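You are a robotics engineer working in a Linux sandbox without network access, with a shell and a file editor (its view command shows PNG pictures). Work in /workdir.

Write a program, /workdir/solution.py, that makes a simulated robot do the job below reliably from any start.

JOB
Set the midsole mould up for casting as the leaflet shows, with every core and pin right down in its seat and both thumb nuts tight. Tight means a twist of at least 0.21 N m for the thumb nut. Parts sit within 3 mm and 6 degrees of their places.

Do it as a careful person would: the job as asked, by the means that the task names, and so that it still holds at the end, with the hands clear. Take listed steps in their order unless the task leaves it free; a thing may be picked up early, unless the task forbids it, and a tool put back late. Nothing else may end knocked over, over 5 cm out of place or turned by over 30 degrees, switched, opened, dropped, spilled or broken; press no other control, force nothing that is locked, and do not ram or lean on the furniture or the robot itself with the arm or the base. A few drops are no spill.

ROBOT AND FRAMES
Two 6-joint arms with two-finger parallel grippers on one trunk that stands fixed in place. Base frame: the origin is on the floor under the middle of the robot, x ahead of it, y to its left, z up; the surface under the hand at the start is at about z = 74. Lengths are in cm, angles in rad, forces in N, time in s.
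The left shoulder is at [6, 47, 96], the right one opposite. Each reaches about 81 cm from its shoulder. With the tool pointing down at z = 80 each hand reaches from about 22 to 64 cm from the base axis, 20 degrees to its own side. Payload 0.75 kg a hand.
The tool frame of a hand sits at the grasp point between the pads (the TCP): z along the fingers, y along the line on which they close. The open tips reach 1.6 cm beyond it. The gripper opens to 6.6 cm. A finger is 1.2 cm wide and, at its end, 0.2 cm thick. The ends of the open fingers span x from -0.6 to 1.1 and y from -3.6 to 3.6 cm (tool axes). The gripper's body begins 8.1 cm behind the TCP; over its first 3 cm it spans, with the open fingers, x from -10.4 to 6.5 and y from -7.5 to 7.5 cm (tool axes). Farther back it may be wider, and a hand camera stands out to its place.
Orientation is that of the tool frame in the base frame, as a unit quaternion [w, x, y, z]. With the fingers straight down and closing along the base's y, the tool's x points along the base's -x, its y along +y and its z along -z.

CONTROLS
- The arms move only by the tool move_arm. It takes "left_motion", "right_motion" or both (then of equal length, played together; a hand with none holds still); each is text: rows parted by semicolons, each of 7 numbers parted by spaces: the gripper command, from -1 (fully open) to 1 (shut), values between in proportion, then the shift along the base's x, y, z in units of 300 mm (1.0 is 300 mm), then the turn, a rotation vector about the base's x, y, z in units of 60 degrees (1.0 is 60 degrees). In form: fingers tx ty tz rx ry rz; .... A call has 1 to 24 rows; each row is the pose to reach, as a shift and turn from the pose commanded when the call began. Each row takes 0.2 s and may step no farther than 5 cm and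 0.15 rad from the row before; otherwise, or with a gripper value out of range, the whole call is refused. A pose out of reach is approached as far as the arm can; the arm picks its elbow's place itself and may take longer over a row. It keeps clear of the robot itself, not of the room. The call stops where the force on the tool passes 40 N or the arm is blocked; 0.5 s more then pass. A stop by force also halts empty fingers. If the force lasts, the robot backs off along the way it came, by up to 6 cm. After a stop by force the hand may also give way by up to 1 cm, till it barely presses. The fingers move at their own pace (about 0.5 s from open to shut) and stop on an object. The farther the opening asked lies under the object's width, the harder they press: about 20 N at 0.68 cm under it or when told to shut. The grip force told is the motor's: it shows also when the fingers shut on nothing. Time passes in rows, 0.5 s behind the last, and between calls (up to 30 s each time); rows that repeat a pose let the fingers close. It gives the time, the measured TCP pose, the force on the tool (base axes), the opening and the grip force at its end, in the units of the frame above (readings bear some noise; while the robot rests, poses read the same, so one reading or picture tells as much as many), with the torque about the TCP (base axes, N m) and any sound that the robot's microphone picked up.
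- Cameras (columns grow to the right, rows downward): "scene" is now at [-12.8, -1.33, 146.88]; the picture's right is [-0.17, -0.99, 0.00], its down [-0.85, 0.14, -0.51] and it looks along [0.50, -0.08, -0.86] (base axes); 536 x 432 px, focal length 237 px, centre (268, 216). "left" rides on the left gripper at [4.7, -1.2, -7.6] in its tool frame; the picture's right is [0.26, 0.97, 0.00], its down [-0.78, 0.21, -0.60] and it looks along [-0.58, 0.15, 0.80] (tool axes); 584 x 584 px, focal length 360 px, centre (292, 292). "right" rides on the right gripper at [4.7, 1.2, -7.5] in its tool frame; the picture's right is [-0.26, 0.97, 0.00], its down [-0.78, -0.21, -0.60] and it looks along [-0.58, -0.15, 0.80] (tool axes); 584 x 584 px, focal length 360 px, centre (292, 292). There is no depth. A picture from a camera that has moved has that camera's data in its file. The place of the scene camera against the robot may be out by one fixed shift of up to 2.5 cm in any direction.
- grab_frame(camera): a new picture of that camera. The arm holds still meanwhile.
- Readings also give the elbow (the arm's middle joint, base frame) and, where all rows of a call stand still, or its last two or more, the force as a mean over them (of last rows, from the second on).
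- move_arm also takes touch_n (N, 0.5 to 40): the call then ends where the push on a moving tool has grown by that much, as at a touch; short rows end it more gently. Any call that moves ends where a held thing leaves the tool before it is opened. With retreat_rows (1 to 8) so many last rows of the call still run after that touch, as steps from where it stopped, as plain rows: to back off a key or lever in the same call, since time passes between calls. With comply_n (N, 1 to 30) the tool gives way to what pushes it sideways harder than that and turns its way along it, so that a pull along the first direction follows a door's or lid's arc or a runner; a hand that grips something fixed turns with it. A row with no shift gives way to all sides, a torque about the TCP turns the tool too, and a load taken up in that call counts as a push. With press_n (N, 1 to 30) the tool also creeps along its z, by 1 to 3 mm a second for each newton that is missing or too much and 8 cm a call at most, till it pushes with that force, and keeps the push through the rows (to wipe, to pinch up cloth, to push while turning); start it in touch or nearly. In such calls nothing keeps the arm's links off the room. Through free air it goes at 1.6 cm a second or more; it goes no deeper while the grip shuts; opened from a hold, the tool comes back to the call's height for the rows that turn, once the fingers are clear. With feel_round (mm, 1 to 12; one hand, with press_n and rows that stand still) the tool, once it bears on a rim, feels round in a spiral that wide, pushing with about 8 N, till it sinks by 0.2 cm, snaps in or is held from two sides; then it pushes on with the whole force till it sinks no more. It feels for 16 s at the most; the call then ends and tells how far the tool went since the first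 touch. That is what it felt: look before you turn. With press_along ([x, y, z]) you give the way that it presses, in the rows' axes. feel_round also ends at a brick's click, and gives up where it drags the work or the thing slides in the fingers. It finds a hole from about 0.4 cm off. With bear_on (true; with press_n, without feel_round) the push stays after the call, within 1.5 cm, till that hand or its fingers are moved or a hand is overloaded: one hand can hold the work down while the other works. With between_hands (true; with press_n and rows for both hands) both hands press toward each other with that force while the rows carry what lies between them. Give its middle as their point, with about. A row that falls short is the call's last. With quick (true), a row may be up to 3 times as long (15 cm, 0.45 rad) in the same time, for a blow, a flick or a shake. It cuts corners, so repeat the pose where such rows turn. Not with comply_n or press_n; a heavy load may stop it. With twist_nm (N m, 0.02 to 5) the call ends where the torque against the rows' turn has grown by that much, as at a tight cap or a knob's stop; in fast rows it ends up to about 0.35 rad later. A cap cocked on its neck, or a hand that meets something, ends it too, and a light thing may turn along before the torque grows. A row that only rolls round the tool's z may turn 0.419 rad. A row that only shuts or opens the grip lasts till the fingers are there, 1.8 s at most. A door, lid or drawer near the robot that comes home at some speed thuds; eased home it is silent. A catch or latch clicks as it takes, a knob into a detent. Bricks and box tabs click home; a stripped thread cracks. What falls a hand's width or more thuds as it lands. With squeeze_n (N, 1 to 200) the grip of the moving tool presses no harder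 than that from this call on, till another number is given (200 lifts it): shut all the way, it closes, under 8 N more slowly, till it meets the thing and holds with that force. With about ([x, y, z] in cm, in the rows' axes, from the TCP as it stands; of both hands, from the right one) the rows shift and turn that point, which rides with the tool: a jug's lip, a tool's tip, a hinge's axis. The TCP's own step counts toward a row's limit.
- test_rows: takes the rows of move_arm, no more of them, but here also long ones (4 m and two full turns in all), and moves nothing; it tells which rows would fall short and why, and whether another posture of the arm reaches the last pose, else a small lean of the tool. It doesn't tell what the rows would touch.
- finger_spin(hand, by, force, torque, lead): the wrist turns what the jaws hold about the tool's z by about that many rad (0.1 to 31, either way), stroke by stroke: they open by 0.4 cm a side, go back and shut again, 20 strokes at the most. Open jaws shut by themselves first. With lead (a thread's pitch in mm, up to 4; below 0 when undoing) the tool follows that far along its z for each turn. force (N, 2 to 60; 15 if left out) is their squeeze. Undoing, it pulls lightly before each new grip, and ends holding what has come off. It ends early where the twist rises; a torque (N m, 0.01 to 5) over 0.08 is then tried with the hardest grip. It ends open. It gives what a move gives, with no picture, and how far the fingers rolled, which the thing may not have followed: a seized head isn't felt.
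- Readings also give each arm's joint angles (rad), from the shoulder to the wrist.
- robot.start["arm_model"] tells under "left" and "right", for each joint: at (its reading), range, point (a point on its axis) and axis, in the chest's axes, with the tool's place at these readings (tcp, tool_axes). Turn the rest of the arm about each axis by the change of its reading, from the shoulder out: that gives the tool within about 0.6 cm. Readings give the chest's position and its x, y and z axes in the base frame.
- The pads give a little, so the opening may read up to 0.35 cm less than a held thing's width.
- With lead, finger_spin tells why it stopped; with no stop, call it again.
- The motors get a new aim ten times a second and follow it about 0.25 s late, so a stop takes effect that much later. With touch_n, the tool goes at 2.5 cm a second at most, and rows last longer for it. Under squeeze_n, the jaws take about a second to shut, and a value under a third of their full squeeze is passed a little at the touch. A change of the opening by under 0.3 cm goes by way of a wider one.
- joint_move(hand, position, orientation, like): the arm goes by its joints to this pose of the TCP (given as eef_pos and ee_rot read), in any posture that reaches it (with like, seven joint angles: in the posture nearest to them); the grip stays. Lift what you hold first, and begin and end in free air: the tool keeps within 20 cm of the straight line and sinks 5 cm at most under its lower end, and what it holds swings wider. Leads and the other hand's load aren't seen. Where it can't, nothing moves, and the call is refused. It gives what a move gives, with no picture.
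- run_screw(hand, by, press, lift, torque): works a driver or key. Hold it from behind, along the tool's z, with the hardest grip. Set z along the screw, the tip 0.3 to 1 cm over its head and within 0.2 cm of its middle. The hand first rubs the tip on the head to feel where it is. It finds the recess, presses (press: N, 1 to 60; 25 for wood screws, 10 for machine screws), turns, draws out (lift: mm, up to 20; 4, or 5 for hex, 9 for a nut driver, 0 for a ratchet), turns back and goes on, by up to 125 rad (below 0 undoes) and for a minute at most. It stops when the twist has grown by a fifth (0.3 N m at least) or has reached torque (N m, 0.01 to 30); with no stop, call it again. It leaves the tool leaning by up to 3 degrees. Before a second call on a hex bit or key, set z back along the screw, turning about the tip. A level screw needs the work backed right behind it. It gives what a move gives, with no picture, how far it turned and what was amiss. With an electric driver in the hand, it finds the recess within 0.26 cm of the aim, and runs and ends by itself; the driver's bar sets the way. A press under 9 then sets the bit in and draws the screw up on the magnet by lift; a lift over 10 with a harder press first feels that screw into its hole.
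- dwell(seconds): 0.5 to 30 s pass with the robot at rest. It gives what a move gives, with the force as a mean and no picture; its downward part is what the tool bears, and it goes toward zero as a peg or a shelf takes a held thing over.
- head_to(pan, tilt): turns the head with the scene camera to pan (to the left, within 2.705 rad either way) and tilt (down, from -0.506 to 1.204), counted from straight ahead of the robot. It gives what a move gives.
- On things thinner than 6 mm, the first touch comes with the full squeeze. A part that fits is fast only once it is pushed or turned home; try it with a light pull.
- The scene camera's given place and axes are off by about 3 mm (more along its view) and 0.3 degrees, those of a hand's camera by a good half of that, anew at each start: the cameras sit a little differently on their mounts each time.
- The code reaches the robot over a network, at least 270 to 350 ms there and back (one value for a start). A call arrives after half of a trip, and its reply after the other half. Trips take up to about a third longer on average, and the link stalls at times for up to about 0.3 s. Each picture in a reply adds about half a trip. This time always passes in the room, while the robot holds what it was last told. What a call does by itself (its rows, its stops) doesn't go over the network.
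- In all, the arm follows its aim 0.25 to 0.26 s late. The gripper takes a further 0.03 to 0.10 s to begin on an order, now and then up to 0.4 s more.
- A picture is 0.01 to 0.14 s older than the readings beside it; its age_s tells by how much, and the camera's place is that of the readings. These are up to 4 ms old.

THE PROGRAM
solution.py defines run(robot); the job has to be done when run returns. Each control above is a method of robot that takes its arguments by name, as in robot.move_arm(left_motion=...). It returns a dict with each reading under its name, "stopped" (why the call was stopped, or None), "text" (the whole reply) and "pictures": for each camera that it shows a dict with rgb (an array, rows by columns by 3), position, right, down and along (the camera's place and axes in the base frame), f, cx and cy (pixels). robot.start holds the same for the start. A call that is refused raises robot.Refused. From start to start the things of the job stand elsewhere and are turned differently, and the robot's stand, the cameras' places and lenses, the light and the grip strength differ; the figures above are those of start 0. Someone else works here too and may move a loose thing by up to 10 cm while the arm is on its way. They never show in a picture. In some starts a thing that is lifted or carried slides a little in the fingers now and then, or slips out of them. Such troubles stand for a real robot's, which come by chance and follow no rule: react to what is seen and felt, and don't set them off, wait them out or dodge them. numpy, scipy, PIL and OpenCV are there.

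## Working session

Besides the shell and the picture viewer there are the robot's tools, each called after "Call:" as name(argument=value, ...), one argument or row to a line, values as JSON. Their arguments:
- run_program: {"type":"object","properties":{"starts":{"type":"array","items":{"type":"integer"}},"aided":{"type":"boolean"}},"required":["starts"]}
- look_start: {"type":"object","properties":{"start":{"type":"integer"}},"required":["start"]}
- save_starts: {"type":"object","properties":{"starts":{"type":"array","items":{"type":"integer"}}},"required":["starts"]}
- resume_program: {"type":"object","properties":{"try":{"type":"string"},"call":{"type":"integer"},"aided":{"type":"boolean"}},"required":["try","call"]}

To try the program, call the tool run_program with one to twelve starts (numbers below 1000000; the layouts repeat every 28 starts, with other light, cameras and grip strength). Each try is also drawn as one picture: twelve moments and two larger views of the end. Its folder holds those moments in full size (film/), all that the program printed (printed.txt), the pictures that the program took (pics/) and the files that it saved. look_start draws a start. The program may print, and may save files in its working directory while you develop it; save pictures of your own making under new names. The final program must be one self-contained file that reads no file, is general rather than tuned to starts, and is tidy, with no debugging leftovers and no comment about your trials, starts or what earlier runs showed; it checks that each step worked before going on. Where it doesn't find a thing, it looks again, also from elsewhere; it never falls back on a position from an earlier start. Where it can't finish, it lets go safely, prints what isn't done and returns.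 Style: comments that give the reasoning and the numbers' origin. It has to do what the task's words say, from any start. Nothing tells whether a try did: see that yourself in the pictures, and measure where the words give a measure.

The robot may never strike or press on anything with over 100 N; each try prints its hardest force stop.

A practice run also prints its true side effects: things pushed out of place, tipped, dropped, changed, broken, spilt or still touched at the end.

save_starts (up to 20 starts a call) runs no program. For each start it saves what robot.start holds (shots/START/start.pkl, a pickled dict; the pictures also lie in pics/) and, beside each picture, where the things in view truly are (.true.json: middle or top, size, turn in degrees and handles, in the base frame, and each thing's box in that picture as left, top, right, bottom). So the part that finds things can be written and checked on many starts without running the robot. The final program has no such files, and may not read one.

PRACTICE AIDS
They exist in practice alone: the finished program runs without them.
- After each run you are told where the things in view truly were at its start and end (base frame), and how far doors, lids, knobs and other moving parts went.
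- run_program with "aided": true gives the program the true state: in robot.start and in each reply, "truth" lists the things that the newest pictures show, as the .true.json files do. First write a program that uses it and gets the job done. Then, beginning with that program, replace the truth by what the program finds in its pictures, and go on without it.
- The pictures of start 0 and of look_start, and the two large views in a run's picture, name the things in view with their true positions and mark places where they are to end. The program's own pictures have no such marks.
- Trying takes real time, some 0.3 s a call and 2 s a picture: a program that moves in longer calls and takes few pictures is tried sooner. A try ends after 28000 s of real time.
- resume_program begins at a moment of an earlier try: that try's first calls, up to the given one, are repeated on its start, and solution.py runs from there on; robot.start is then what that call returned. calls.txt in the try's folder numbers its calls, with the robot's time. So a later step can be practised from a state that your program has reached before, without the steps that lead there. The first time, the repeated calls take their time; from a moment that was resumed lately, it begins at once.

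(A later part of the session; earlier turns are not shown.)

```bash
cd /workdir && ls src dev && wc -l src/* && cat dev/build.py
```

```text
dev:
a10.py
a3.py
a4.py
a5.py
a6.py
a7.py
a8.py
a9.py
b1.py
b2.py
b3.py
b4.py
b5.py
b6.py
b7.py
b8.py
ba.py
ba1.py
ba2.py
ba3.py
base0.py
build.py
c1.py
c2.py
calls.py
col.py
ctx.sh
dbg.py
e1.py
e2.py
e3.py
e4.py
e5.py
ed.py
er1.py
er2.py
er3.py
err.pkl
f1.py
f2.py
g1.py
g2.py
g3.py
g4.py
g5.py
g6.py
g7.py
h1.py
j1.py
j2.py
j3.py
j4.py
j5.py
k1.py
kin.py
lib.py
m1.py
m2.py
m3.py
m5.py
m6.py
models.py
mont.py
mould.json
mv.py
o1.py
o2.py
o3.py
o4.py
o5.py
o6.py
p1.py
p2.py
p3.py
p4.py
plate.json
r1.py
r2.py
rec.py
rec2.py
rp.py
s1.py
s2.py
spy.py
st.py
t1.py
t2.py
t3.py
t4.py
t4b.py
t5.py
t6.py
t7.py
trk.py
v1.py
v2.py
v3.py
x0.py
x1.py
x2.py
x3.py
x4.py
x5.py
x6.py
x7.py
x8.py
y1.py
y2.py
y3.py
z1.py

src:
00_head.py
10_solids.py
20_shapes.py
25_parts.py
30_vision.py
40_arm.py
50_bench.py
60_plan.py
70_hands.py
80_job.py
   116 src/00_head.py
   137 src/10_solids.py
   109 src/20_shapes.py
   123 src/25_parts.py
   315 src/30_vision.py
   345 src/40_arm.py
   338 src/50_bench.py
   322 src/60_plan.py
   313 src/70_hands.py
   347 src/80_job.py
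  2465 total
"""build.py [dbg [RUN N]]: concatenates src/*.py (+ dev extras) into solution.py"""
import glob,sys
src=''.join(open(f).read() for f in sorted(glob.glob('/workdir/src/*.py')))
if sys.argv[1:]:
    src+='\n\n'+open('/workdir/dev/spy.py').read()
    if sys.argv[2:]: src+='\nREPLAY=(%r,%s)\n'%(sys.argv[2],sys.argv[3])
    for f in sys.argv[1].split(','): src+='\n'+open('/workdir/dev/'+f+'.py').read()
open('/workdir/solution.py','w').write(src)
compile(src,'solution.py','exec'); print(len(src.splitlines()),'lines')
```

```bash
cd /workdir && grep -n "can't be lifted" -B12 -A60 src/70_hands*
```

```text
241-        self.go(raised(goal, 1.8) @ inv(arm.held))
242-        self.hover(goal, 1.8 * UP)
243-        arm.shift(arm.held[:3, 3], goal[:3, 3] - 0.35 * UP, step=0.25, bear=True)
244-        self.let_go(part, opening)
245-        part.T = pose((*part.T[:2, 3], goal[2, 3]), goal[:3, :3])
246-
247-    def sink(self, target, depth):
248-        """Feels the part in the hand down into a seat so deep, and tells whether it got there. The joints push with
249-        about 1 N for each mm that the command lies too deep, and 8 N upset a part in the fingers, so it goes by
250-        short steps. Where it is held up, it circles more and more widely.
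251-
252-        The guide pins let the plate turn by a degree or two, which is enough for it to land on a stud, so it is
253:        also wobbled. It can't be lifted for another try, and is felt for the longer."""
254-        arm, foot, plate = self.arm, self.arm.held[:3, 3], self.arm.load.kind is PLATE
255-        left, stalls, size = depth, 0, 0
256-        goals = [target + UP * depth, target + UP * (depth - 0.1) - 0.15 * arm.give(foot)]
257-        while stalls < (17 if plate else 5):
258-            arm.shift(foot, *goals, step=0.2, wobble=0.015 * size * plate, bear=True)
259-            before, left = left, apply(arm.tool, foot)[2] - target[2]
260-            if left < 0.1 or (left < min(0.3, depth / 2) and stalls):
261-                return True
262-            stalls = 0 if left < before - 0.12 else stalls + 1
263-            left, size = min(left, before), stalls and (stalls - 1) % 4 + 1
264-            goals = [target + UP * (left - 0.25) - 0.2 * arm.give(foot)]
265-            if stalls:
266-                middle = target + UP * left - 0.3 * arm.give(foot)
267-                goals = [middle + 0.07 * size * heading(angle) for angle in 2 * stalls + np.arange(0, 7, 0.6)] + [middle]
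268-        return False
269-
270-    def insert(self, goal, depth):
271-        """Lowers the part in the hand into a seat so deep. If it doesn't go in, it is lifted and looked at again."""
272-        arm, kind = self.arm, self.arm.load.kind
273-        # An overloaded arm can mend a miss only outward, so the plate comes in a little short.
274-        short = 0.5 * (kind is PLATE) * heading(arm.bearing(goal[:3, 3]))
275-        self.go(pose(UP * (depth + 1.5) - short) @ goal @ inv(arm.held))
276-        for _ in range(5):
277-            target = self.hover(goal, UP * (depth + 1.2) - short / 2)[:3, 3]
278-            foot, above = arm.held[:3, 3], target + UP * (depth + 0.45)
279-            arm.shift(foot, above)
280-            arm.settle(foot, above, kind.play / 2, 4, 0.25)
281-            if self.sink(target, depth):
282-                return
283-            if arm.overloaded:
284-                break
285-            arm.shift(foot, target + UP * (depth + 1.0))
286-            arm.check_load()
287-        raise Setback(f"the {kind.name} doesn't go in")
288-
289-    def rack_up(self):
290-        """Stands a pin in a free hole of the rack, where it can't roll or topple, if its hold allows that."""
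291-        bench, part = self.bench, self.arm.load
292-        for kind, place in RACK_PLACES:
293-            T, depth = bench.rack @ pose(place), -place[2]
294-            if kind is part.kind and all(apart(T, other.T) > 1.5 for other in bench.parts if other is not part):
295-                goal, opening = plan_turn(bench, self.arm, T, depth + 1.4)
296-                if goal is not None:
297-                    self.insert(goal, depth)
298-                    self.let_go(part, opening)
299-                    part.T, part.racked = bench.rack @ pose(place), True
300-                    return
301-
302-    def lay_aside(self):
303-        self.lay(plan_aside(self.bench, self.arm))
304-
305-    def lift(self):
306-        self.arm.shift(TIP, apply(self.arm.tool, TIP) + 2.5 * UP)
307-
308-    def lower(self):
309-        """Goes down until the part in the hand bears on something."""
310-        arm, height = self.arm, np.inf
311-        while apply(arm.tool, TIP)[2] < height - 0.15:
312-            height = apply(arm.tool, TIP)[2]
313-            arm.shift(TIP, apply(arm.tool, TIP) - 0.6 * UP, bear=True)
```

```bash
cd /workdir && sed -i "s/also wobbled. It can't be lifted for another try, and is felt for the longer./also wobbled. It mostly can't be lifted for another try, and is felt for the longer./" src/70_hands.py && python3 dev/build.py dbg
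```

```text
2592 lines
```

Call:
run_program(
  starts=[29,23,48,57],
  aided=true,
)

```text
start 29: the program ran to its end; ended at 1956 s after 834 calls; force stops 0; side effects: none; picture: runs/032_start29/film.png
truly, at the start (base frame, cm): core pin middle [51.2, -32.2, 76.0], turned -90.0 degrees; core pin middle [46.8, -36.0, 76.0], turned -90.0 degrees; core pin middle [51.2, -36.0, 76.0], turned -90.0 degrees; sprue bush middle [30.2, -37.0, 75.1], turned 133.0 degrees; guide pin middle [51.2, -39.8, 77.0], turned -90.0 degrees; guide pin middle [46.8, -43.6, 77.0], turned -90.0 degrees; guide pin middle [51.2, -43.6, 77.0], turned -90.0 degrees; heel core middle [30.6, -18.5, 75.1], turned 8.0 degrees; ball core middle [39.2, -26.3, 75.1], turned -87.0 degrees; arch core middle [35.6, -35.2, 74.6], turned -161.0 degrees; cover plate middle [33.2, 5.2, 75.6], turned -88.0 degrees; thumb nut middle [37.5, 27.8, 74.7], turned -121.0 degrees; leaflet middle [70.0, -9.6, 87.3], turned -79.0 degrees
truly, at the end (base frame, cm): core pin middle [51.1, -11.7, 78.2], turned -88.0 degrees; core pin middle [50.4, -2.0, 78.2], turned -66.0 degrees; core pin middle [46.1, -7.6, 78.2], turned -65.0 degrees; core pin middle [46.6, -2.1, 78.2], turned -42.0 degrees; core pin middle [46.2, -11.8, 78.2], turned -77.0 degrees; core pin middle [50.7, -7.6, 78.2], turned -44.0 degrees; guide pin middle [44.6, -15.2, 78.2], turned -75.0 degrees; ball core middle [48.5, -9.9, 77.5], turned -90.0 degrees; cover plate middle [48.6, -7.1, 79.4], turned -90.0 degrees; thumb nut middle [48.5, -18.6, 79.3], turned 128.0 degrees; thumb nut middle [48.5, 4.6, 79.3], turned -109.0 degrees; right outsole middle [52.5, 66.5, 75.5], turned -93.0 degrees
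the sprue bush isn't where it was
the fingers didn't close on the sprue bush
the fingers didn't close on the sprue bush
calls 834 cpu 140 setbacks 3

start 23: the program ran to its end; ended at 1810 s after 792 calls; force stops 1, the hardest at 49 N; side effects: none; picture: runs/032_start23/film.png
truly, at the start (base frame, cm): core pin middle [46.8, -28.4, 76.0], turned -90.0 degrees; core pin middle [51.2, -28.4, 76.0], turned -90.0 degrees; core pin middle [46.8, -32.2, 76.0], turned -90.0 degrees; core pin middle [51.2, -32.2, 76.0], turned -90.0 degrees; core pin middle [46.8, -36.0, 76.0], turned -90.0 degrees; core pin middle [51.2, -36.0, 76.0], turned -90.0 degrees; sprue bush middle [42.7, -41.1, 75.1], turned 155.0 degrees; guide pin middle [51.2, -39.8, 77.0], turned -90.0 degrees; guide pin middle [46.8, -43.6, 77.0], turned -90.0 degrees; guide pin middle [51.2, -43.6, 77.0], turned -90.0 degrees; heel core middle [34.6, -20.1, 75.1], turned 37.0 degrees; ball core middle [34.1, -29.0, 75.1], turned -125.0 degrees; arch core middle [43.5, -29.3, 74.6], turned -104.0 degrees; cover plate middle [33.8, -1.6, 75.6], turned -96.0 degrees; thumb nut middle [45.2, 20.9, 74.7], turned 110.0 degrees; thumb nut middle [57.7, 20.2, 74.7], turned -10.0 degrees
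truly, at the end (base frame, cm): core pin middle [46.2, -11.8, 78.2], turned -65.0 degrees; core pin middle [50.3, -2.1, 78.2], turned 14.0 degrees; core pin middle [46.1, -7.6, 78.2], turned -36.0 degrees; core pin middle [46.6, -2.1, 78.2], turned -10.0 degrees; core pin middle [51.0, -11.7, 78.2], turned -67.0 degrees; core pin middle [50.7, -7.7, 78.2], turned -22.0 degrees; sprue bush middle [48.9, -13.7, 79.0], turned 170.0 degrees; guide pin middle [44.6, -15.3, 78.2], turned -51.0 degrees; ball core middle [48.4, -9.9, 77.5], turned -90.0 degrees; cover plate middle [48.6, -7.1, 79.4], turned -90.0 degrees; thumb nut middle [48.5, -18.6, 79.3], turned 83.0 degrees; thumb nut middle [48.5, 4.6, 79.3], turned -6.0 degrees; right outsole middle [52.5, 66.5, 75.5], turned -93.0 degrees
stopped in row 2 (right hand): the force on the tool passed its limit at 49 N (the readings are from after the stop); the commanded pose is now the measured one
calls 792 cpu 85 setbacks 1

start 48: the program ran to its end; ended at 1793 s after 777 calls; force stops 0; side effects: none; picture: runs/032_start48/film.png
truly, at the start (base frame, cm): core pin middle [39.5, -24.0, 74.6], turned 43.0 degrees; core pin middle [46.2, -28.4, 76.0], turned -90.0 degrees; core pin middle [41.8, -32.2, 76.0], turned -90.0 degrees; core pin middle [46.2, -32.2, 76.0], turned -90.0 degrees; core pin middle [41.8, -36.0, 76.0], turned -90.0 degrees; core pin middle [46.2, -36.0, 76.0], turned -90.0 degrees; sprue bush middle [41.7, -50.7, 75.1], turned -112.0 degrees; guide pin middle [46.2, -39.8, 77.0], turned -90.0 degrees; guide pin middle [41.8, -43.6, 77.0], turned -90.0 degrees; guide pin middle [46.2, -43.6, 77.0], turned -90.0 degrees; heel core middle [30.5, -27.5, 75.1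], turned -63.0 degrees; ball core middle [29.2, -33.3, 75.1], turned -169.0 degrees; arch core middle [33.6, -38.4, 74.6], turned -91.0 degrees; cover plate middle [29.2, -0.3, 75.6], turned -86.0 degrees; thumb nut middle [49.8, 15.8, 74.7], turned 45.0 degrees; thumb nut middle [55.6, 15.4, 74.7], turned 91.0 degrees
truly, at the end (base frame, cm): core pin middle [41.2, -11.6, 78.2], turned 78.0 degrees; core pin middle [45.4, -2.0, 78.2], turned -20.0 degrees; core pin middle [46.1, -11.6, 78.2], turned -32.0 degrees; core pin middle [41.6, -2.0, 78.2], turned 1.0 degrees; core pin middle [41.1, -7.5, 78.2], turned 11.0 degrees; core pin middle [45.7, -7.6, 78.2], turned 23.0 degrees; sprue bush middle [43.9, -13.6, 79.0], turned -58.0 degrees; guide pin middle [39.7, -15.2, 78.2], turned -11.0 degrees; guide pin middle [39.6, 0.8, 78.2], turned -19.0 degrees; heel core middle [43.5, -1.8, 77.5], turned 90.0 degrees; ball core middle [43.5, -9.9, 77.5], turned -90.0 degrees; cover plate middle [43.6, -6.9, 79.4], turned -90.0 degrees; thumb nut middle [43.5, -18.6, 79.3], turned -26.0 degrees; thumb nut middle [43.5, 4.6, 79.3], turned 85.0 degrees; right outsole middle [47.5, 66.5, 75.5], turned -93.0 degrees
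stopped in row 8 (right hand): the held thing left the tool; the commanded pose is now the measured one
calls 777 cpu 105 setbacks 1

start 57: the program ran to its end; ended at 1671 s after 752 calls; force stops 0; side effects: none; picture: runs/032_start57/film.png
truly, at the start (base frame, cm): core pin middle [46.8, -28.4, 76.0], turned -90.0 degrees; core pin middle [46.8, -32.2, 76.0], turned -90.0 degrees; core pin middle [46.8, -36.0, 76.0], turned -90.0 degrees; core pin middle [51.2, -36.0, 76.0], turned -90.0 degrees; sprue bush middle [30.2, -37.0, 75.1], turned 133.0 degrees; guide pin middle [51.2, -39.8, 77.0], turned -90.0 degrees; guide pin middle [46.8, -43.6, 77.0], turned -90.0 degrees; guide pin middle [51.2, -43.6, 77.0], turned -90.0 degrees; heel core middle [30.6, -18.5, 75.1], turned 8.0 degrees; ball core middle [39.1, -26.3, 75.1], turned -87.0 degrees; arch core middle [35.6, -35.2, 74.6], turned -161.0 degrees; cover plate middle [33.2, 5.2, 75.6], turned -88.0 degrees; thumb nut middle [37.5, 27.8, 74.7], turned -121.0 degrees; thumb nut middle [50.8, 23.2, 74.7], turned -115.0 degrees; leaflet middle [70.0, -9.7, 87.3], turned -79.0 degrees
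truly, at the end (base frame, cm): core pin middle [51.1, -11.7, 78.2], turned -90.0 degrees; core pin middle [50.3, -2.1, 78.2], turned -69.0 degrees; core pin middle [46.6, -2.0, 78.2], turned -45.0 degrees; core pin middle [50.7, -7.7, 78.2], turned -44.0 degrees; sprue bush middle [48.9, -13.8, 79.0], turned 9.0 degrees; guide pin middle [44.6, -15.3, 78.2], turned -49.0 degrees; heel core middle [48.5, -1.8, 77.5], turned -89.0 degrees; ball core middle [48.5, -9.8, 77.5], turned -90.0 degrees; cover plate middle [48.6, -7.1, 79.4], turned -90.0 degrees; thumb nut middle [48.5, -18.6, 79.3], turned 131.0 degrees; thumb nut middle [48.5, 4.6, 79.3], turned -119.0 degrees; right outsole middle [52.5, 66.5, 75.5], turned -93.0 degrees
calls 752 cpu 75 setbacks 0
```

```bash
cd /workdir && cat dev/ctx.sh && cat runs/032_start29/printed.txt; bash dev/ctx.sh 032_start29 25 12 "sprue bush isn't where" | cut -c1-220
```

```text
#!/bin/bash
# ctx.sh RUN before after : context round each setback
grep -v -E "learn|mouth" runs/$1/trace.txt | sed -E 's/ +/ /g' | cut -c1-150 | grep -B$2 -A$3 -E "${4:-SETBACK}"
the sprue bush isn't where it was
the fingers didn't close on the sprue bush
the fingers didn't close on the sprue bush
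calls 834 cpu 140 setbacks 3
 736 1706 push [-0.5 2. 1.3] goal z 76.26 F [0. 1.2 6. ] w 1.17 TRUE [46.1, -7.7, 78.2] y-65 t3
 736 1706 sink core pin True 6
 736 1706 inserted
 739 0 height core pin 0.0 0.90/31 yaw 158.2 TRUE [46.1, -7.6, 78.2] y-65 t0
 739 0 TAKE core pin right cost 0.7 tilt0.17 az0.60 st0.1 | tilt0.17 az0.80 st0.0 tip [0. 0. 2.8] 
 741 0 measure core pin True 0.84/27 moved [0.1 0.2 0.1] at [ 49.6 -35.5 74.3] yaw 32.8+-17.2 TRUE [46.8, -36.0, 76.0] y-90 t0
 743 1721 settle [-1.8 -0.1 -0.7] -> [-0.3 0.6 -0.1] 1 F [-4.4 -0.3 1.6]
 744 1722 shut 1.17 20.4
 746 0 load 0.95/29 vs grip [ 0.2 0.2 -0.2] lean 1.7 yaw 33.1 TRUE [47.0, -36.0, 79.9] y-89 t2
 746 0 insert at [ 4.7 -2.3 -1.3]
 748 0 load 0.87/27 vs grip [ 0.1 0.2 -0.3] lean 0.6 yaw 45.4 TRUE [46.2, -12.0, 81.5] y-77 t0
 749 1734 settle [-0.2 -0.5 -0.2] -> [-0.2 -0.5 -0.2] 0 F [-4.2 -3.3 -0.2]
 750 1737 push [-0.1 -0.5 0.2] goal z 78.32 F [2.7 1.6 0.9] w 1.17 TRUE [51.1, -11.7, 78.2] y-88 t0
 751 1738 push [-0.2 -0.1 0.2] goal z 77.89 F [1.4 1.4 2.4] w 1.17 TRUE [51.1, -11.7, 78.2] y-88 t0
 752 1740 push [-0. 0. 0.8] goal z 77.46 F [2.1 0.7 2.3] w 1.17 TRUE [51.1, -11.7, 78.2] y-88 t0
 753 1742 push [-0.1 0. 0.9] goal z 77.09 F [2.7 1.4 2.8] w 1.17 TRUE [51.1, -11.7, 78.2] y-88 t0
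 754 1744 push [0.2 0.1 1.3] goal z 76.73 F [0.6 0.2 5.7] w 1.17 TRUE [51.1, -11.7, 78.2] y-88 t0
 755 1746 push [-0. 1.4 1.3] goal z 76.41 F [2.3 1.3 3.3] w 1.17 TRUE [46.2, -11.8, 78.4] y-77 t1
 756 1748 push [0.3 1.4 2.5] goal z 76.09 F [1. 1.4 5.7] w 1.17 TRUE [46.2, -11.8, 78.2] y-77 t1
 756 1748 sink core pin True 7
 756 1748 inserted
 759 0 height core pin -1.3 0.85/26 yaw 135.3 TRUE [46.2, -11.8, 78.2] y-77 t0
 759 0 TAKE sprue bush right cost 1.1 tilt0.17 az2.33 st0.5 | tilt0.17 az0.01 st0.1 tip [0.1 0. 1.3] 
 762 0 measure sprue bush False 0.00/0 moved [0. 0. 0.] at [ 33.1 -36.8 74. ] yaw 133.6+-17.2 TRUE [27.7, -31.2, 75.1] y-156 t90
 762 0 new something brass [ 30.1 -30.6 74. ] yaw 0 lean 0 
 762 0 SETBACK in take : the sprue bush isn't where it was
 762 0 recover
 764 1766 views of [ 30.1 -30.6 75. ] (17, [(0.8, 0.0)])
 766 0 gone something brass [ 30.1 -30.6 74. ]
 766 0 new something brass [ 30.3 -30.8 74. ] yaw 0 lean 0 
 766 0 views of [ 30.3 -30.8 75. ] (14, [(0.7, -0.9), (0.3, 0.0), (0.7, 0.9)])
 772 0 make_out something brass [ 30.3 -30.8 75. ] views [768, 770, 772]
 772 0 gone something brass [ 30.3 -30.8 74. ]
 772 0 new sprue bush [ 30.8 -32.1 75.1] yaw -156 lean 90 TRUE [27.7, -31.2, 75.1] y-156 t90
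 772 0 TAKE sprue bush right cost 6.1 tilt-0.70 az2.00 st0.1 | tilt0.87 az1.58 st0.7 tip [0.2 0. 1.6] 
 774 0 measure sprue bush True 0.44/45 moved [-0. -0.7 -0.2] at [ 30.8 -32.2 75.1] yaw 114.2+-2.9 TRUE [27.7, -31.2, 75.1] y-156 t90
 781 1817 settle [ 0.5 1.6 34. ] -> [ 0.7 2.1 33.8] 6 F [-0.3 -0.8 2. ]
 783 1820 SETBACK in take : the fingers didn't close on the sprue bush
```

```bash
cd /workdir && cat runs/032_start23/printed.txt; grep -n "passed its limit" -B25 -A15 runs/032_start23/trace.txt | cut -c1-250
```

```text
stopped in row 2 (right hand): the force on the tool passed its limit at 49 N (the readings are from after the stop); the commanded pose is now the measured one
calls 792 cpu 85 setbacks 1
7-   4     0    new something brass [60.4 22.8 74. ] yaw 0 lean 0 
8-   4     0    new something blue [ 36.9 -18.9  74. ] yaw 0 lean 0 
9-   4     0    new something green [ 36.3 -28.1  74. ] yaw 0 lean 0 
10-   4     0  calibrate
11-   6     0    mount True [-0.2 -0.1  2.1]
12-   6     0    learn r mould 0.98/349 innov [-22.5 -19.1   3.7] rest [-0. -0.  0.]
13-   8     0    learn r mould 0.99/298 innov [-0.4 -1.6 -1.2] rest [-0.1 -0.2 -0.3]
14-  10     0    learn r mould 0.87/248 innov [-1.2  1.   0.2] rest [-0.1  0.1  0.2]
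15-  10     0  views of [ 51.4 -35.2  76.4] (22, [(0.8, 0.0), (0.6, 0.6), (1.0, -0.6)])
16-  12     0    learn r rack 0.95/117 innov [-6.   8.9 -1.8] rest [-5.5  8.7 -1. ]
17-  12     0    gone something brass [ 46.1 -40.9  74. ]
18-  12     0    gone something brass [ 46.1 -28.2  74. ]
19-  12     0    gone something green [ 36.3 -28.1  74. ]
20-  12     0    new sprue bush [ 44.6 -39.4  74. ] yaw -2 lean 0 TRUE [42.7, -41.1, 75.1] y155 t0
21-  12     0    new something brass [ 45.3 -28.4  74. ] yaw 0 lean 0 
22-  12     0    new something green [ 36.8 -27.2  74. ] yaw 0 lean 0 
23-  12     0  views of [ 45.3 -28.4  75. ] (17, [(0.8, 0.0)])
24-  14     0    learn r mould 0.78/32 innov [ 0.1 -0.4 -0.7] rest [ 0.  -0.3 -0.5]
25-  14     0    gone something brass [ 45.3 -28.4  74. ]
26-  14     0    gone something green [ 36.8 -27.2  74. ]
27-  14     0    new arch core [ 45.4 -27.4  74. ] yaw 77 lean 0 TRUE [43.5, -29.3, 74.6] y-104 t0
28-  14     0    new ball core [ 36.  -27.1  74. ] yaw 60 lean 0 TRUE [34.1, -29.0, 75.1] y-125 t0
29-  14     0 TAKE arch core right cost 7.3 tilt0.52 az-0.23 st1.0 | tilt0.52 az-0.00 st0.2 tip [0.  0.  1.1] 
30-  16     0    learn r rack 1.00/34 innov [ 0.9  0.2 -0.5] rest [ 0.6  0.  -0.4]
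31-  16     0    measure arch core True 0.91/78 moved [-0.5  0.4 -0.2] at [ 45.4 -27.4  74. ] yaw -103.2+-17.2 TRUE [43.5, -29.3, 74.6] y-104 t0
32:  18    54 SETBACK in send : stopped in row 2 (right hand): the force on the tool passed its limit at 49 N (the readings are from after the stop); the commanded pose is now the me
33-  18    54  recover
34-  20    58 TAKE arch core right cost 6.2 tilt0.44 az-0.23 st0.8 | tilt0.44 az-0.00 st0.1 tip [0.  0.  1.1] 
35-  22     0    learn r rack 1.00/32 innov [ 0.3  0.1 -0.5] rest [ 0.2  0.  -0.4]
36-  22     0    measure arch core True 0.91/70 moved [ 0.1 -0.6  0.2] at [ 45.4 -27.4  74. ] yaw -103.4+-17.2 TRUE [43.5, -29.3, 74.6] y-104 t0
37-  23    64    settle [0.1 0.1 1.1] -> [0.1 0.1 1.1] 0 F [-3.3 -1.1  3. ]
38-  24    66    shut 2.5 27.8
39-  26     0    learn r rack 1.00/39 innov [ 0.   0.  -0.5] rest [ 0.   0.  -0.4]
40-  26     0    load 0.95/67  vs grip [-0.2  0.1 -0.3] lean 1.2 yaw -103.9 TRUE [43.6, -29.3, 76.9] y-104 t1
41-  26     0  insert at [-1.4 -0.2 -1.4]
42-  29     0    learn r mould 0.84/116 innov [-1.1 -1.3 -0.1] rest [-0.4 -0.5  0.2]
43-  29     0    load 0.90/63  vs grip [-0.4 -0.   0.4] lean 0.8 yaw -90.4 TRUE [48.2, -5.6, 78.5] y-90 t1
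44-  34    83    settle [-0.3  0.5  0.6] -> [-0.1  0.3 -1.2] 4 F [ 3.7  3.6 -2.4]
45-  34    83   mouth at 77.02 floor 76.42 give [0.46 0.37 1.  ] reach 139
46-  35    85    push [ 0.2  0.3 -1.2] goal z 76.77 F [0.9 1.7 1.7] w 2.5 TRUE [48.2, -5.6, 77.3] y-90 t1
47-  36    87    push [1.3 1.6 1.7] goal z 76.20 F [-0.7  0.7  6.9] w 2.5 TRUE [48.3, -5.5, 77.0] y-90 t0
```

```bash
cd /workdir && grep -v -E "learn|mouth" runs/032_start29/trace.txt | sed -E 's/ +/ /g' | cut -c1-190 | sed -n '/SETBACK in take : the sprue bush isn/,$p'; grep -n "sprue bush" runs/032_start29/trace.txt | sed -E 's/ +/ /g' | cut -c1-170 | head -20
```

```text
 762 0 SETBACK in take : the sprue bush isn't where it was
 762 0 recover
 764 1766 views of [ 30.1 -30.6 75. ] (17, [(0.8, 0.0)])
 766 0 gone something brass [ 30.1 -30.6 74. ]
 766 0 new something brass [ 30.3 -30.8 74. ] yaw 0 lean 0 
 766 0 views of [ 30.3 -30.8 75. ] (14, [(0.7, -0.9), (0.3, 0.0), (0.7, 0.9)])
 772 0 make_out something brass [ 30.3 -30.8 75. ] views [768, 770, 772]
 772 0 gone something brass [ 30.3 -30.8 74. ]
 772 0 new sprue bush [ 30.8 -32.1 75.1] yaw -156 lean 90 TRUE [27.7, -31.2, 75.1] y-156 t90
 772 0 TAKE sprue bush right cost 6.1 tilt-0.70 az2.00 st0.1 | tilt0.87 az1.58 st0.7 tip [0.2 0. 1.6] 
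 774 0 measure sprue bush True 0.44/45 moved [-0. -0.7 -0.2] at [ 30.8 -32.2 75.1] yaw 114.2+-2.9 TRUE [27.7, -31.2, 75.1] y-156 t90
 781 1817 settle [ 0.5 1.6 34. ] -> [ 0.7 2.1 33.8] 6 F [-0.3 -0.8 2. ]
 783 1820 SETBACK in take : the fingers didn't close on the sprue bush
 783 1820 recover
 785 1824 views of [ 30.1 -30.8 75.1] (14, [(0.7, -0.9), (0.3, 0.0), (0.7, 0.9)])
 791 0 make_out sprue bush [ 30.1 -30.8 75.1] views [787, 789, 791]
 791 0 gone sprue bush [ 30.8 -32.2 75.1]
 791 0 new sprue bush [ 30.8 -32.1 75.1] yaw -156 lean 90 TRUE [27.7, -31.2, 75.1] y-156 t90
 791 0 TAKE sprue bush right cost 6.4 tilt0.87 az-1.15 st0.8 | tilt-0.70 az-1.56 st0.4 tip [-0.2 0. 1.6] 
 794 0 measure sprue bush True 0.69/59 moved [ 0.2 -0.7 -0.5] at [ 30.8 -32.2 75.1] yaw 121.3+-2.9 TRUE [27.7, -31.2, 75.1] y-156 t90
 796 0 measure sprue bush True 0.64/55 moved [-0.1 -0.2 -0.3] at [ 30.8 -32.2 75. ] yaw 129.5+-2.9 TRUE [27.7, -31.2, 75.1] y-156 t90
 798 0 measure sprue bush True 0.70/61 moved [ 0.2 -0.1 -0.3] at [ 30.8 -32.2 75. ] yaw 154.6+-2.9 TRUE [27.7, -31.2, 75.1] y-156 t90
 806 1877 settle [-0.8 2.9 44.7] -> [-0.3 3.3 44.5] 6 F [-0.4 -0.2 1.2]
 808 1880 SETBACK in take : the fingers didn't close on the sprue bush
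 808 1880 recover
 810 1884 views of [ 30.2 -30.8 75. ] (14, [(0.7, -0.9), (0.3, 0.0), (0.7, 0.9)])
 816 0 make_out sprue bush [ 30.2 -30.8 75. ] views [812, 814, 816]
 816 0 gone sprue bush [ 30.8 -32.2 75. ]
 816 0 new sprue bush [ 30.8 -32.1 75.1] yaw -156 lean 90 TRUE [27.7, -31.2, 75.1] y-156 t90
 816 0 TAKE sprue bush right cost 6.8 tilt-0.68 az2.00 st0.1 | tilt0.87 az1.58 st0.7 tip [0. 0. 1.8] 
 818 0 measure sprue bush True 0.39/39 moved [ 0.2 -0.7 -0.2] at [ 30.8 -32.1 75.1] yaw -156.4+-2.9 TRUE [27.7, -31.2, 75.1] y-156 t90
 819 1921 settle [-0.3 -0.4 -0.2] -> [-0.3 -0.4 -0.2] 0 F [-1.8 -2.5 3. ]
 820 1923 shut 2.07 20.7
 822 0 load 0.56/43 SLID vs grip [-2.5 0.4 0.9] lean 90.7 yaw -151.4 TRUE [27.6, -31.2, 77.3] y-155 t90
 822 0 insert at [6.6 0.3 0.1]
 825 0 load 0.85/64 vs grip [-0.2 -0.1 -0. ] lean 0.8 yaw 90.4 TRUE [48.6, -13.6, 80.5] y94 t2
 827 1940 settle [-1.6 -0.8 -1.4] -> [ 0.3 0. -1. ] 1 F [-4.2 -3.4 1.9]
 828 1942 push [-0.1 -0. 0.2] goal z 78.45 F [1.6 0.1 2.5] w 2.07 TRUE [49.0, -13.8, 79.4] y94 t2
 829 1944 push [0.4 0.4 1. ] goal z 78.02 F [-3. -1.1 1.4] w 2.07 TRUE [49.0, -13.8, 79.1] y95 t1
 830 1945 push [0.7 1.2 3.6] goal z 77.67 F [-7.1 -4.9 6.9] w 2.07 TRUE [49.0, -13.7, 79.0] y95 t2
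 830 1945 sink sprue bush True 3
 830 1945 inserted
 833 0 height sprue bush -0.3 0.87/74 yaw -179.5 TRUE [49.0, -13.7, 79.0] y95 t0
264: 217 0 new sprue bush [ 33.1 -36.8 74. ] yaw -1 lean 0 TRUE [30.2, -37.0, 75.1] y133 t0
683: 759 0 TAKE sprue bush right cost 1.1 tilt0.17 az2.33 st0.5 | tilt0.17 az0.01 st0.1 tip [0.1 0. 1.3] 
684: 762 0 measure sprue bush False 0.00/0 moved [0. 0. 0.] at [ 33.1 -36.8 74. ] yaw 133.6+-17.2 TRUE [27.7, -31.2, 75.1] y-156 t90
686: 762 0 SETBACK in take : the sprue bush isn't where it was
696: 772 0 new sprue bush [ 30.8 -32.1 75.1] yaw -156 lean 90 TRUE [27.7, -31.2, 75.1] y-156 t90
697: 772 0 TAKE sprue bush right cost 6.1 tilt-0.70 az2.00 st0.1 | tilt0.87 az1.58 st0.7 tip [0.2 0. 1.6] 
698: 774 0 measure sprue bush True 0.44/45 moved [-0. -0.7 -0.2] at [ 30.8 -32.2 75.1] yaw 114.2+-2.9 TRUE [27.7, -31.2, 75.1] y-156 t90
700: 783 1820 SETBACK in take : the fingers didn't close on the sprue bush
704: 791 0 make_out sprue bush [ 30.1 -30.8 75.1] views [787, 789, 791]
705: 791 0 gone sprue bush [ 30.8 -32.2 75.1]
706: 791 0 new sprue bush [ 30.8 -32.1 75.1] yaw -156 lean 90 TRUE [27.7, -31.2, 75.1] y-156 t90
707: 791 0 TAKE sprue bush right cost 6.4 tilt0.87 az-1.15 st0.8 | tilt-0.70 az-1.56 st0.4 tip [-0.2 0. 1.6] 
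709: 794 0 measure sprue bush True 0.69/59 moved [ 0.2 -0.7 -0.5] at [ 30.8 -32.2 75.1] yaw 121.3+-2.9 TRUE [27.7, -31.2, 75.1] y-156 t90
711: 796 0 measure sprue bush True 0.64/55 moved [-0.1 -0.2 -0.3] at [ 30.8 -32.2 75. ] yaw 129.5+-2.9 TRUE [27.7, -31.2, 75.1] y-156 t90
713: 798 0 measure sprue bush True 0.70/61 moved [ 0.2 -0.1 -0.3] at [ 30.8 -32.2 75. ] yaw 154.6+-2.9 TRUE [27.7, -31.2, 75.1] y-156 t90
715: 808 1880 SETBACK in take : the fingers didn't close on the sprue bush
719: 816 0 make_out sprue bush [ 30.2 -30.8 75. ] views [812, 814, 816]
720: 816 0 gone sprue bush [ 30.8 -32.2 75. ]
721: 816 0 new sprue bush [ 30.8 -32.1 75.1] yaw -156 lean 90 TRUE [27.7, -31.2, 75.1] y-156 t90
722: 816 0 TAKE sprue bush right cost 6.8 tilt-0.68 az2.00 st0.1 | tilt0.87 az1.58 st0.7 tip [0. 0. 1.8] 
```

```bash
cd /workdir && sed -n 14,22p runs/032_start23/calls.txt | cut -c1-700; cat dev/dbg.py | head -120
```

```text
14 41.8 s grab_frame
15 49.6 s move_arm
16 50.0 s grab_frame
17 52.6 s move_arm
18 53.9 s move_arm
19 55.3 s move_arm
20 57.8 s move_arm
21 61.2 s move_arm
22 61.5 s grab_frame
# ---- development only: tracing
import time as _time
_T = []; _S = {}
def _tr(*a):
    r = _S['robot']; _T.append('%4d %5.0f ' % (r.n, r.log[-1]['out'].get('t', 0)) + ' '.join(str(x) for x in a))
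    if _S.get('echo'): print(_T[-1])
def _true(kind, p):
    ts = _S['robot'].things(kind.name)
    if not ts: return ''
    t = min(ts, key=lambda t: np.linalg.norm(np.array(t['centre']) - p)); return 'TRUE %s y%d t%d' % (t['centre'], t['yaw'], t['tilt'])
def _wrap(cls, name, after=None, before=None):
    old = getattr(cls, name)
    def new(self, *a, **k):
        ctx = before(self, *a, **k) if before else None
        try: out = old(self, *a, **k)
        except Setback as e:
            if not hasattr(e, 'told'): e.told = 1; _tr('SETBACK in', name, ':', str(e)[:150])
            raise
        if after: after(self, out, ctx, *a, **k)
        return out
    setattr(cls, name, new)
def _mm(v): return np.round(np.array(v) * 10, 1)
def _desc(arm, T): return 'tilt%.2f az%.2f st%.1f' % (-np.arcsin(T[2, 0]), np.arctan2(-T[0, 1], T[1, 1]), arm.strain(arm.joints_for(T)))
def _keep(view, what, T):
    _S['robot'].log[view.n].setdefault('fits', []).append((what, inv(view.camera) @ T)); _S['robot'].log[view.n]['depth'] = view.hand.astype(np.float16)
_fit = View.fit
def _fit2(self, shape, *a, **k):
    f = _fit(self, shape, *a, **k); f.shape = shape; self.fits = getattr(self, 'fits', []) + [f]; return f
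View.fit = _fit2
def _best(view, shape, since=0):
    fs = [f for f in getattr(view, 'fits', [])[since:] if f.shape == shape]
    f = max(fs, key=lambda f: f.score) if fs else None
    return '%.2f/%d' % (f.share, f.count) if f else '-'
def _looked(s, v, c): v.n = _S['robot'].n
_wrap(Arm, 'look', _looked)
_wrap(Arm, 'learn', lambda s, o, c, view, fit, real, *a: (_tr('   learn', s.side[0], 'rack' if fit.shape is rack_edges else 'mould', '%.2f/%d' % (fit.share, fit.count), 'innov', _mm(c), 'rest', _mm((fit.T - real)[:3, 3])),
      _keep(view, 'rack' if fit.shape is rack_edges else 'mould' if fit.shape is mould_edges else 'cover plate', fit.T)), lambda s, view, fit, real, *a: (fit.T - real)[:3, 3])
_wrap(Arm, 'measure_mount', lambda s, o, c, v: _tr('   mount', s.mounted, _mm((s.mount - s.given_mount)[:3, 3])))
_wrap(Arm, 'settle', lambda s, o, c, point, goal, *a: _tr('   settle', _mm(c[1] - goal), '->', _mm(apply(s.tool, point) - goal), _S['robot'].n - c[0], 'F', s.force), lambda s, point, *a: (_S['robot'].n, apply(s.tool, point)))
_wrap(Arm, 'shift', lambda s, o, c, point, *goals, **k: k.get('bear') and _tr('   push' if len(goals) < 4 else '   circle', _mm(apply(s.tool, point) - goals[-1]), 'goal z %.2f' % goals[-1][2], 'F', s.force, 'w', s.width, _true(s.load.kind, apply(s.tool, point)) if s.load else ''))
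_wrap(Arm, 'grip', lambda s, o, c, w: w == 0 and _tr('   shut', s.width, s.reading[s.side + '_gripper_force']))
_wrap(Arm, 'send')
_wrap(Arm, 'follow', lambda s, o, c, *a, **k: k.get('bear') and _tr('   turn', 'w', s.width, 'T', s.torque, 'F', s.force, (s.reading['stopped'] or '')[:20], _true(NUT, apply(s.tool, TIP))))
_wrap(Bench, 'measure', lambda s, o, c, view, part, *a: (_tr('   measure', part.kind.name, o, _best(view, part.kind.edges), 'moved', _mm((part.T - c)[:3, 3]), 'at', part.T[:3, 3].round(1), 'yaw %.1f+-%.1f' % (np.degrees(yaw_of(part.T)), np.degrees(part.yaw_doubt)), _true(part.kind, part.middle)), _keep(view, part.kind.name, part.T)), lambda s, view, part, *a: part.T)
def _noticed(s, o, c, view):
    for p in c:
        if p not in s.parts: _tr('   gone', p.kind.name, p.T[:3, 3].round(1))
    for p in s.parts:
        if p not in c:
            _tr('   new', p.kind.name, p.T[:3, 3].round(1), 'yaw %.0f lean %.0f' % (np.degrees(yaw_of(p.T)), np.degrees(lean_of(p.T))), '' if p.vague else _true(p.kind, p.middle))
            if not p.vague: _keep(view, p.kind.name, p.T)
_wrap(Bench, 'notice', _noticed, lambda s, view: list(s.parts))
_wrap(Bench, 'lay_out', lambda s, o, c, v, w: _tr('layout', o, *[(T[:3, 3].round(1), round(np.degrees(yaw_of(T)), 1)) for T in (s.mould, s.rack, s.leaflet) if T is not None]))
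_wrap(Hands, 'see_load', lambda s, o, c, view: (_tr('   load', _best(view, s.arm.load.kind.edges), 'SLID' if s.arm.gripped is not c else '', 'vs grip', _mm((s.arm.held - c)[:3, 3]), 'lean %.1f yaw %.1f' % (np.degrees(lean_of(s.arm.load.T)), np.degrees(yaw_of(s.arm.load.T))), _true(s.arm.load.kind, s.arm.load.middle)), _keep(view, s.arm.load.kind.name, s.arm.load.T)), lambda s, v: s.arm.gripped)
_wrap(Hands, 'take', None, lambda s, m: _tr('TAKE', m.part.kind.name, m.arm.side, 'cost %.1f' % m.cost, _desc(m.arm, m.part.T @ m.take_turn @ m.grip), '|', _desc(m.arm, m.goal @ m.grip), 'tip', apply(m.grip, TIP).round(1), '' if m.final else 'RELAY %s' % m.goal[:2, 3].round()))
_wrap(Hands, 'insert', lambda s, o, c, g, d: _tr(' inserted'), lambda s, g, d: _tr(' insert at', (inv(s.bench.mould) @ g)[:3, 3].round(1)))
_wrap(Hands, 'views_of', None, lambda s, p, *a: _tr(' views of', np.round(p, 1), a))
_wrap(Job, 'height_in', lambda s, o, c, view, seat, *a: (_tr('   height', seat.kind.name, None if o is None else round(o * 10, 1), _best(view, seat.kind.edges, c), 'yaw %.1f' % np.degrees(yaw_of(inv(s.bench.mould) @ seat.part.T)), _true(seat.kind, seat.part.middle)), _keep(view, seat.kind.name, s.seen @ seat.part.T)), lambda s, view, seat, *a: len(getattr(view, 'fits', [])))
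for _n in ('rack_up', 'lower', 'lay', 'overview', 'calibrate', 'recover', 'tighten', 'wrench', 'sweep', 'confirm', 'find', 'study', 'survey'):
    _wrap(Job, _n, None, (lambda n: lambda s, *a, **k: _tr(' ' + n) if n not in ('find', 'study', 'confirm', 'sweep') else None)(_n))
_run = run
def _job(robot):
    _S['robot'] = robot; t = _time.process_time()
    try: _run(robot)
    finally:
        open('trace.txt', 'w').write('\n'.join(_T) + '\n'); print('calls', robot.n, 'cpu %.0f' % (_time.process_time() - t), 'setbacks', sum('SETBACK' in l for l in _T))
run = spied(_job, REPLAY if 'REPLAY' in globals() else None)
_wrap(Hands, 'sink', lambda s, o, c, t, d: _tr('  sink', s.arm.load.kind.name, o, _S['robot'].n - c), lambda s, t, d: (_tr('  mouth at %.2f floor %.2f' % (t[2] + d, t[2]), 'give', s.arm.give(s.arm.held[:3, 3]).round(2), 'reach %.0f' % s.arm.outreach(s.arm.q)), _S['robot'].n)[1])

_wrap(View, 'oval_yaw', lambda s, o, c, kind, T: _tr('   oval', None if o is None else round(np.degrees(o), 1), 'dist %.1f slant %.2f az %.0f' % (np.linalg.norm(c), np.arccos(-unit(c)[2]), np.degrees(np.arctan2(c[1], c[0]))), _true(kind, T[:3, 3])), lambda s, kind, T: T[:3, 3] + 2.2 * UP - s.camera[:3, 3])
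def _made(s, o, c, views, lump):
    _tr('   make_out', lump.kind.name, lump.middle.round(1), 'views', [v.n for v in views]); _noticed(s, o, c, views[0])
_wrap(Bench, 'make_out', _made, lambda s, *a: list(s.parts))
_wrap(Bench, 'notice_guide', lambda s, o, c, view, points: _noticed(s, o, c, view), lambda s, *a: list(s.parts))
```

```bash
cd /workdir && cat dev/spy.py; cat dev/lib.py | head -60; ls runs/032_start29
```

```text
# ---- development only
import pickle as _pk, glob as _gl, copy as _cp, traceback as _tb
np.set_printoptions(precision=3, suppress=True, linewidth=200)
def _strip(o):
    o = dict(o); o['pictures'] = {k: {a: b for a, b in p.items() if a != 'rgb'} for k, p in o.get('pictures', {}).items()}
    return o
class _Refused(Exception): pass
class EndOfLog(BaseException): pass
class Spy:
    """Logs every call. With replay=(run prefix, n), the first n calls are answered from that run's log."""
    def __init__(s, robot, replay=None):
        s.robot, s.log, s.n, s.old, s.upto = robot, [], 0, [], 0
        s.Refused = robot.Refused if robot else _Refused
        if replay:
            folder = sorted(_gl.glob('/workdir/runs/' + replay[0] + '*'))[0]
            s.old = _pk.load(open(folder + '/log.pkl', 'rb')); s.upto = len(s.old) - 1 if replay[1] is None else replay[1]
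            s.folder = folder
            s.start = s.load(0); s.log.append(s.old[0])
        else:
            s.start = robot.start; s.keep('start', {}, s.start)
    def load(s, n):
        e = s.old[n]; o = _cp.deepcopy(e['out'])
        for k, p in o['pictures'].items(): p['rgb'] = cv2.imdecode(e['jpg'][k], 1)
        return o
    def keep(s, name, kw, out):
        s.log.append(dict(name=name, kw=kw, out=_strip(out), jpg={k: cv2.imencode('.webp', p['rgb'], [cv2.IMWRITE_WEBP_QUALITY, 101])[1] if 0 else cv2.imencode('.png', p['rgb'], [cv2.IMWRITE_PNG_COMPRESSION, 1])[1] for k, p in out.get('pictures', {}).items()}))
    def __getattr__(s, name):
        def call(**kw):
            if s.n < s.upto:
                s.n += 1
                assert s.old[s.n]['name'] == name, (s.n, s.old[s.n]['name'], name)
                s.log.append(s.old[s.n]); return s.load(s.n)
            if s.robot is None: raise EndOfLog()
            out = getattr(s.robot, name)(**kw); s.n += 1; s.keep(name, kw, out)
            return out
        return call
    def things(s, name):
        for e in s.log[::-1]:
            T = e['out'].get('truth'); T = T['things'] if isinstance(T, dict) else T
            got = [t for t in T or [] if t['name'] == name]
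            if got: return got
        return []
    def dump(s): _pk.dump(s.log, open('log.pkl', 'wb'))
def spied(job, replay=None):
    def run(robot):
        spy = Spy(robot, replay)
        try: job(spy)
        except Exception: _tb.print_exc(file=__import__('sys').stdout)
        finally: spy.dump()
    return run
import glob,pickle,json,sys
_src=''.join(open(f).read() for f in sorted(glob.glob('/workdir/src/*.py')))
import os; open('/tmp/all_src%d.py'%os.getpid(),'w').write(_src); os.replace('/tmp/all_src%d.py'%os.getpid(),'/tmp/all_src.py')
exec(compile(_src,'/tmp/all_src.py','exec'))
np.set_printoptions(precision=3,suppress=True,linewidth=200)
def overlay(v,items,crop=None,sc=2,gamma=0.7):
    """items: (shape,T) ; returns upright BGR"""
    im=cv2.resize(np.uint8(255*(np.clip(v.rgb[...,::-1],0,255)/255)**gamma),None,fx=sc,fy=sc,interpolation=cv2.INTER_CUBIC); allp=[]
    for shape,T in items:
        M=inv(v.camera)@T; t=shape(inv(M)[:3,3]); px,n,d=v.lay(M,t); ok=(d>2)&v.inside(px)&v.in_sight(px,d)
        if ok.sum()==0: continue
        off,w=v.seek(t[ok],px[ok],n[ok],d[ok],2.5,0.9); allp.append(px[ok])
        for u,o,ww in zip(px[ok],off,w): cv2.circle(im,tuple(((u+0.5)*sc*4-2).astype(int)),4,(0,255,0) if abs(o)<1.3 and ww>0.023 else (255,0,255),-1,shift=2)
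    if crop and allp:
        c=(np.vstack(allp).min(0)+np.vstack(allp).max(0))/2*sc; im=cv2.getRectSubPix(im,(crop,crop),tuple(map(float,c)))
    return im[::-1,::-1].copy()
def sheet(ims,cols,out='/workdir/view/a.png'):
    ims=list(ims)
    while len(ims)%cols: ims.append(0*ims[0])
    cv2.imwrite(out,np.vstack([np.hstack(ims[i:i+cols]) for i in range(0,len(ims),cols)]))
def load(run):
    return pickle.load(open(sorted(glob.glob('/workdir/runs/'+run+'*'))[0]+'/log.pkl','rb'))
def view_of(e,camera=None):
    k,p=next(iter(e['out']['pictures'].items())); v=View(dict(p,rgb=cv2.imdecode(e['jpg'][k],1)))
    if camera is not None: v.camera=camera
    return v
def zoom(v,p,half=2.4,size=300,gamma=0.7,marks=()):
    c=v.project(np.array(p,float)); r=half*v.f/apply(inv(v.camera),p)[2]; s=size/(2*r)
    A=np.array([[-s,0,size/2+s*c[0]],[0,-s,size/2+s*c[1]]])
    im=cv2.warpAffine(np.uint8(255*(np.clip(v.rgb[...,::-1],0,255)/255)**gamma),A,(size,size),flags=cv2.INTER_CUBIC)
    for P,col in marks:
        for u in v.project(P): cv2.circle(im,tuple(((A@np.r_[u,1])*4).astype(int)),4,col,-1,shift=2)
    return im
def scatter(x,y,title='',size=280,c=None):
    im=np.full((size,size,3),255,np.uint8); x=np.array(x); y=np.array(y); lx,hx,ly,hy=x.min(),x.max()+1e-9,y.min(),y.max()+1e-9
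    P=lambda a,b:(int(10+(a-lx)/(hx-lx)*(size-20)),int(size-15-(b-ly)/(hy-ly)*(size-45)))
    cv2.line(im,P(0,ly),P(0,hy),(200,200,200)); cv2.line(im,P(lx,0),P(hx,0),(200,200,200))
    for i,(a,b) in enumerate(zip(x,y)):
        s=i/len(x) if c is None else c[i]; cv2.circle(im,P(a,b),2,(int(255*(1-s)),0,int(255*s)),-1)
    cv2.putText(im,title,(2,12),0,0.42,(0,0,0)); cv2.putText(im,'x %.1f..%.1f y %.2f..%.2f'%(lx,hx,ly,hy),(2,size-3),0,0.4,(0,90,0)); return im
def state(name):
    K={k.name:k for k in COLOURED+[GUIDE,PLATE]+list(LUMPS.values())}
    class U(pickle.Unpickler):
        def persistent_load(self,p): return None if p[0]=='robot' else K[p[1]] if p[0]=='kind' else K[p[1]].edges
        def find_class(self,m,n): return globals()[n] if m in('__main__','builtins') and n in globals() else super().find_class(m,n)
    return U(open('/tmp/state/%s.pkl'%name,'rb')).load()
_state=state
def state(name):
    j=_state(name)
    for p in j.bench.parts: p.__dict__.setdefault('missed',[])
    return j
KINDS={k.name:k for k in COLOURED+[GUIDE,PLATE]+list(LUMPS.values())}
def recs(run):
    d=sorted(glob.glob('/workdir/runs/'+run))[0]; R,top=pickle.load(open(d+'/rec.pkl','rb')); return R,top,pickle.load(open(d+'/log.pkl','rb'))
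def bench_of(r,top):
    b=Bench(); b.mould,b.rack,b.leaflet,b.top=r['mould'],r['rack'],r['leaflet'],top
    for n,T,loose,vague in r['parts']:
        p=Part(KINDS[n],T,vague); p.loose=loose; b.parts.append(p)
    return b
def rview(L,r):
calls.txt
film
film.png
log.pkl
pics
printed.txt
solution.py
trace.txt
```

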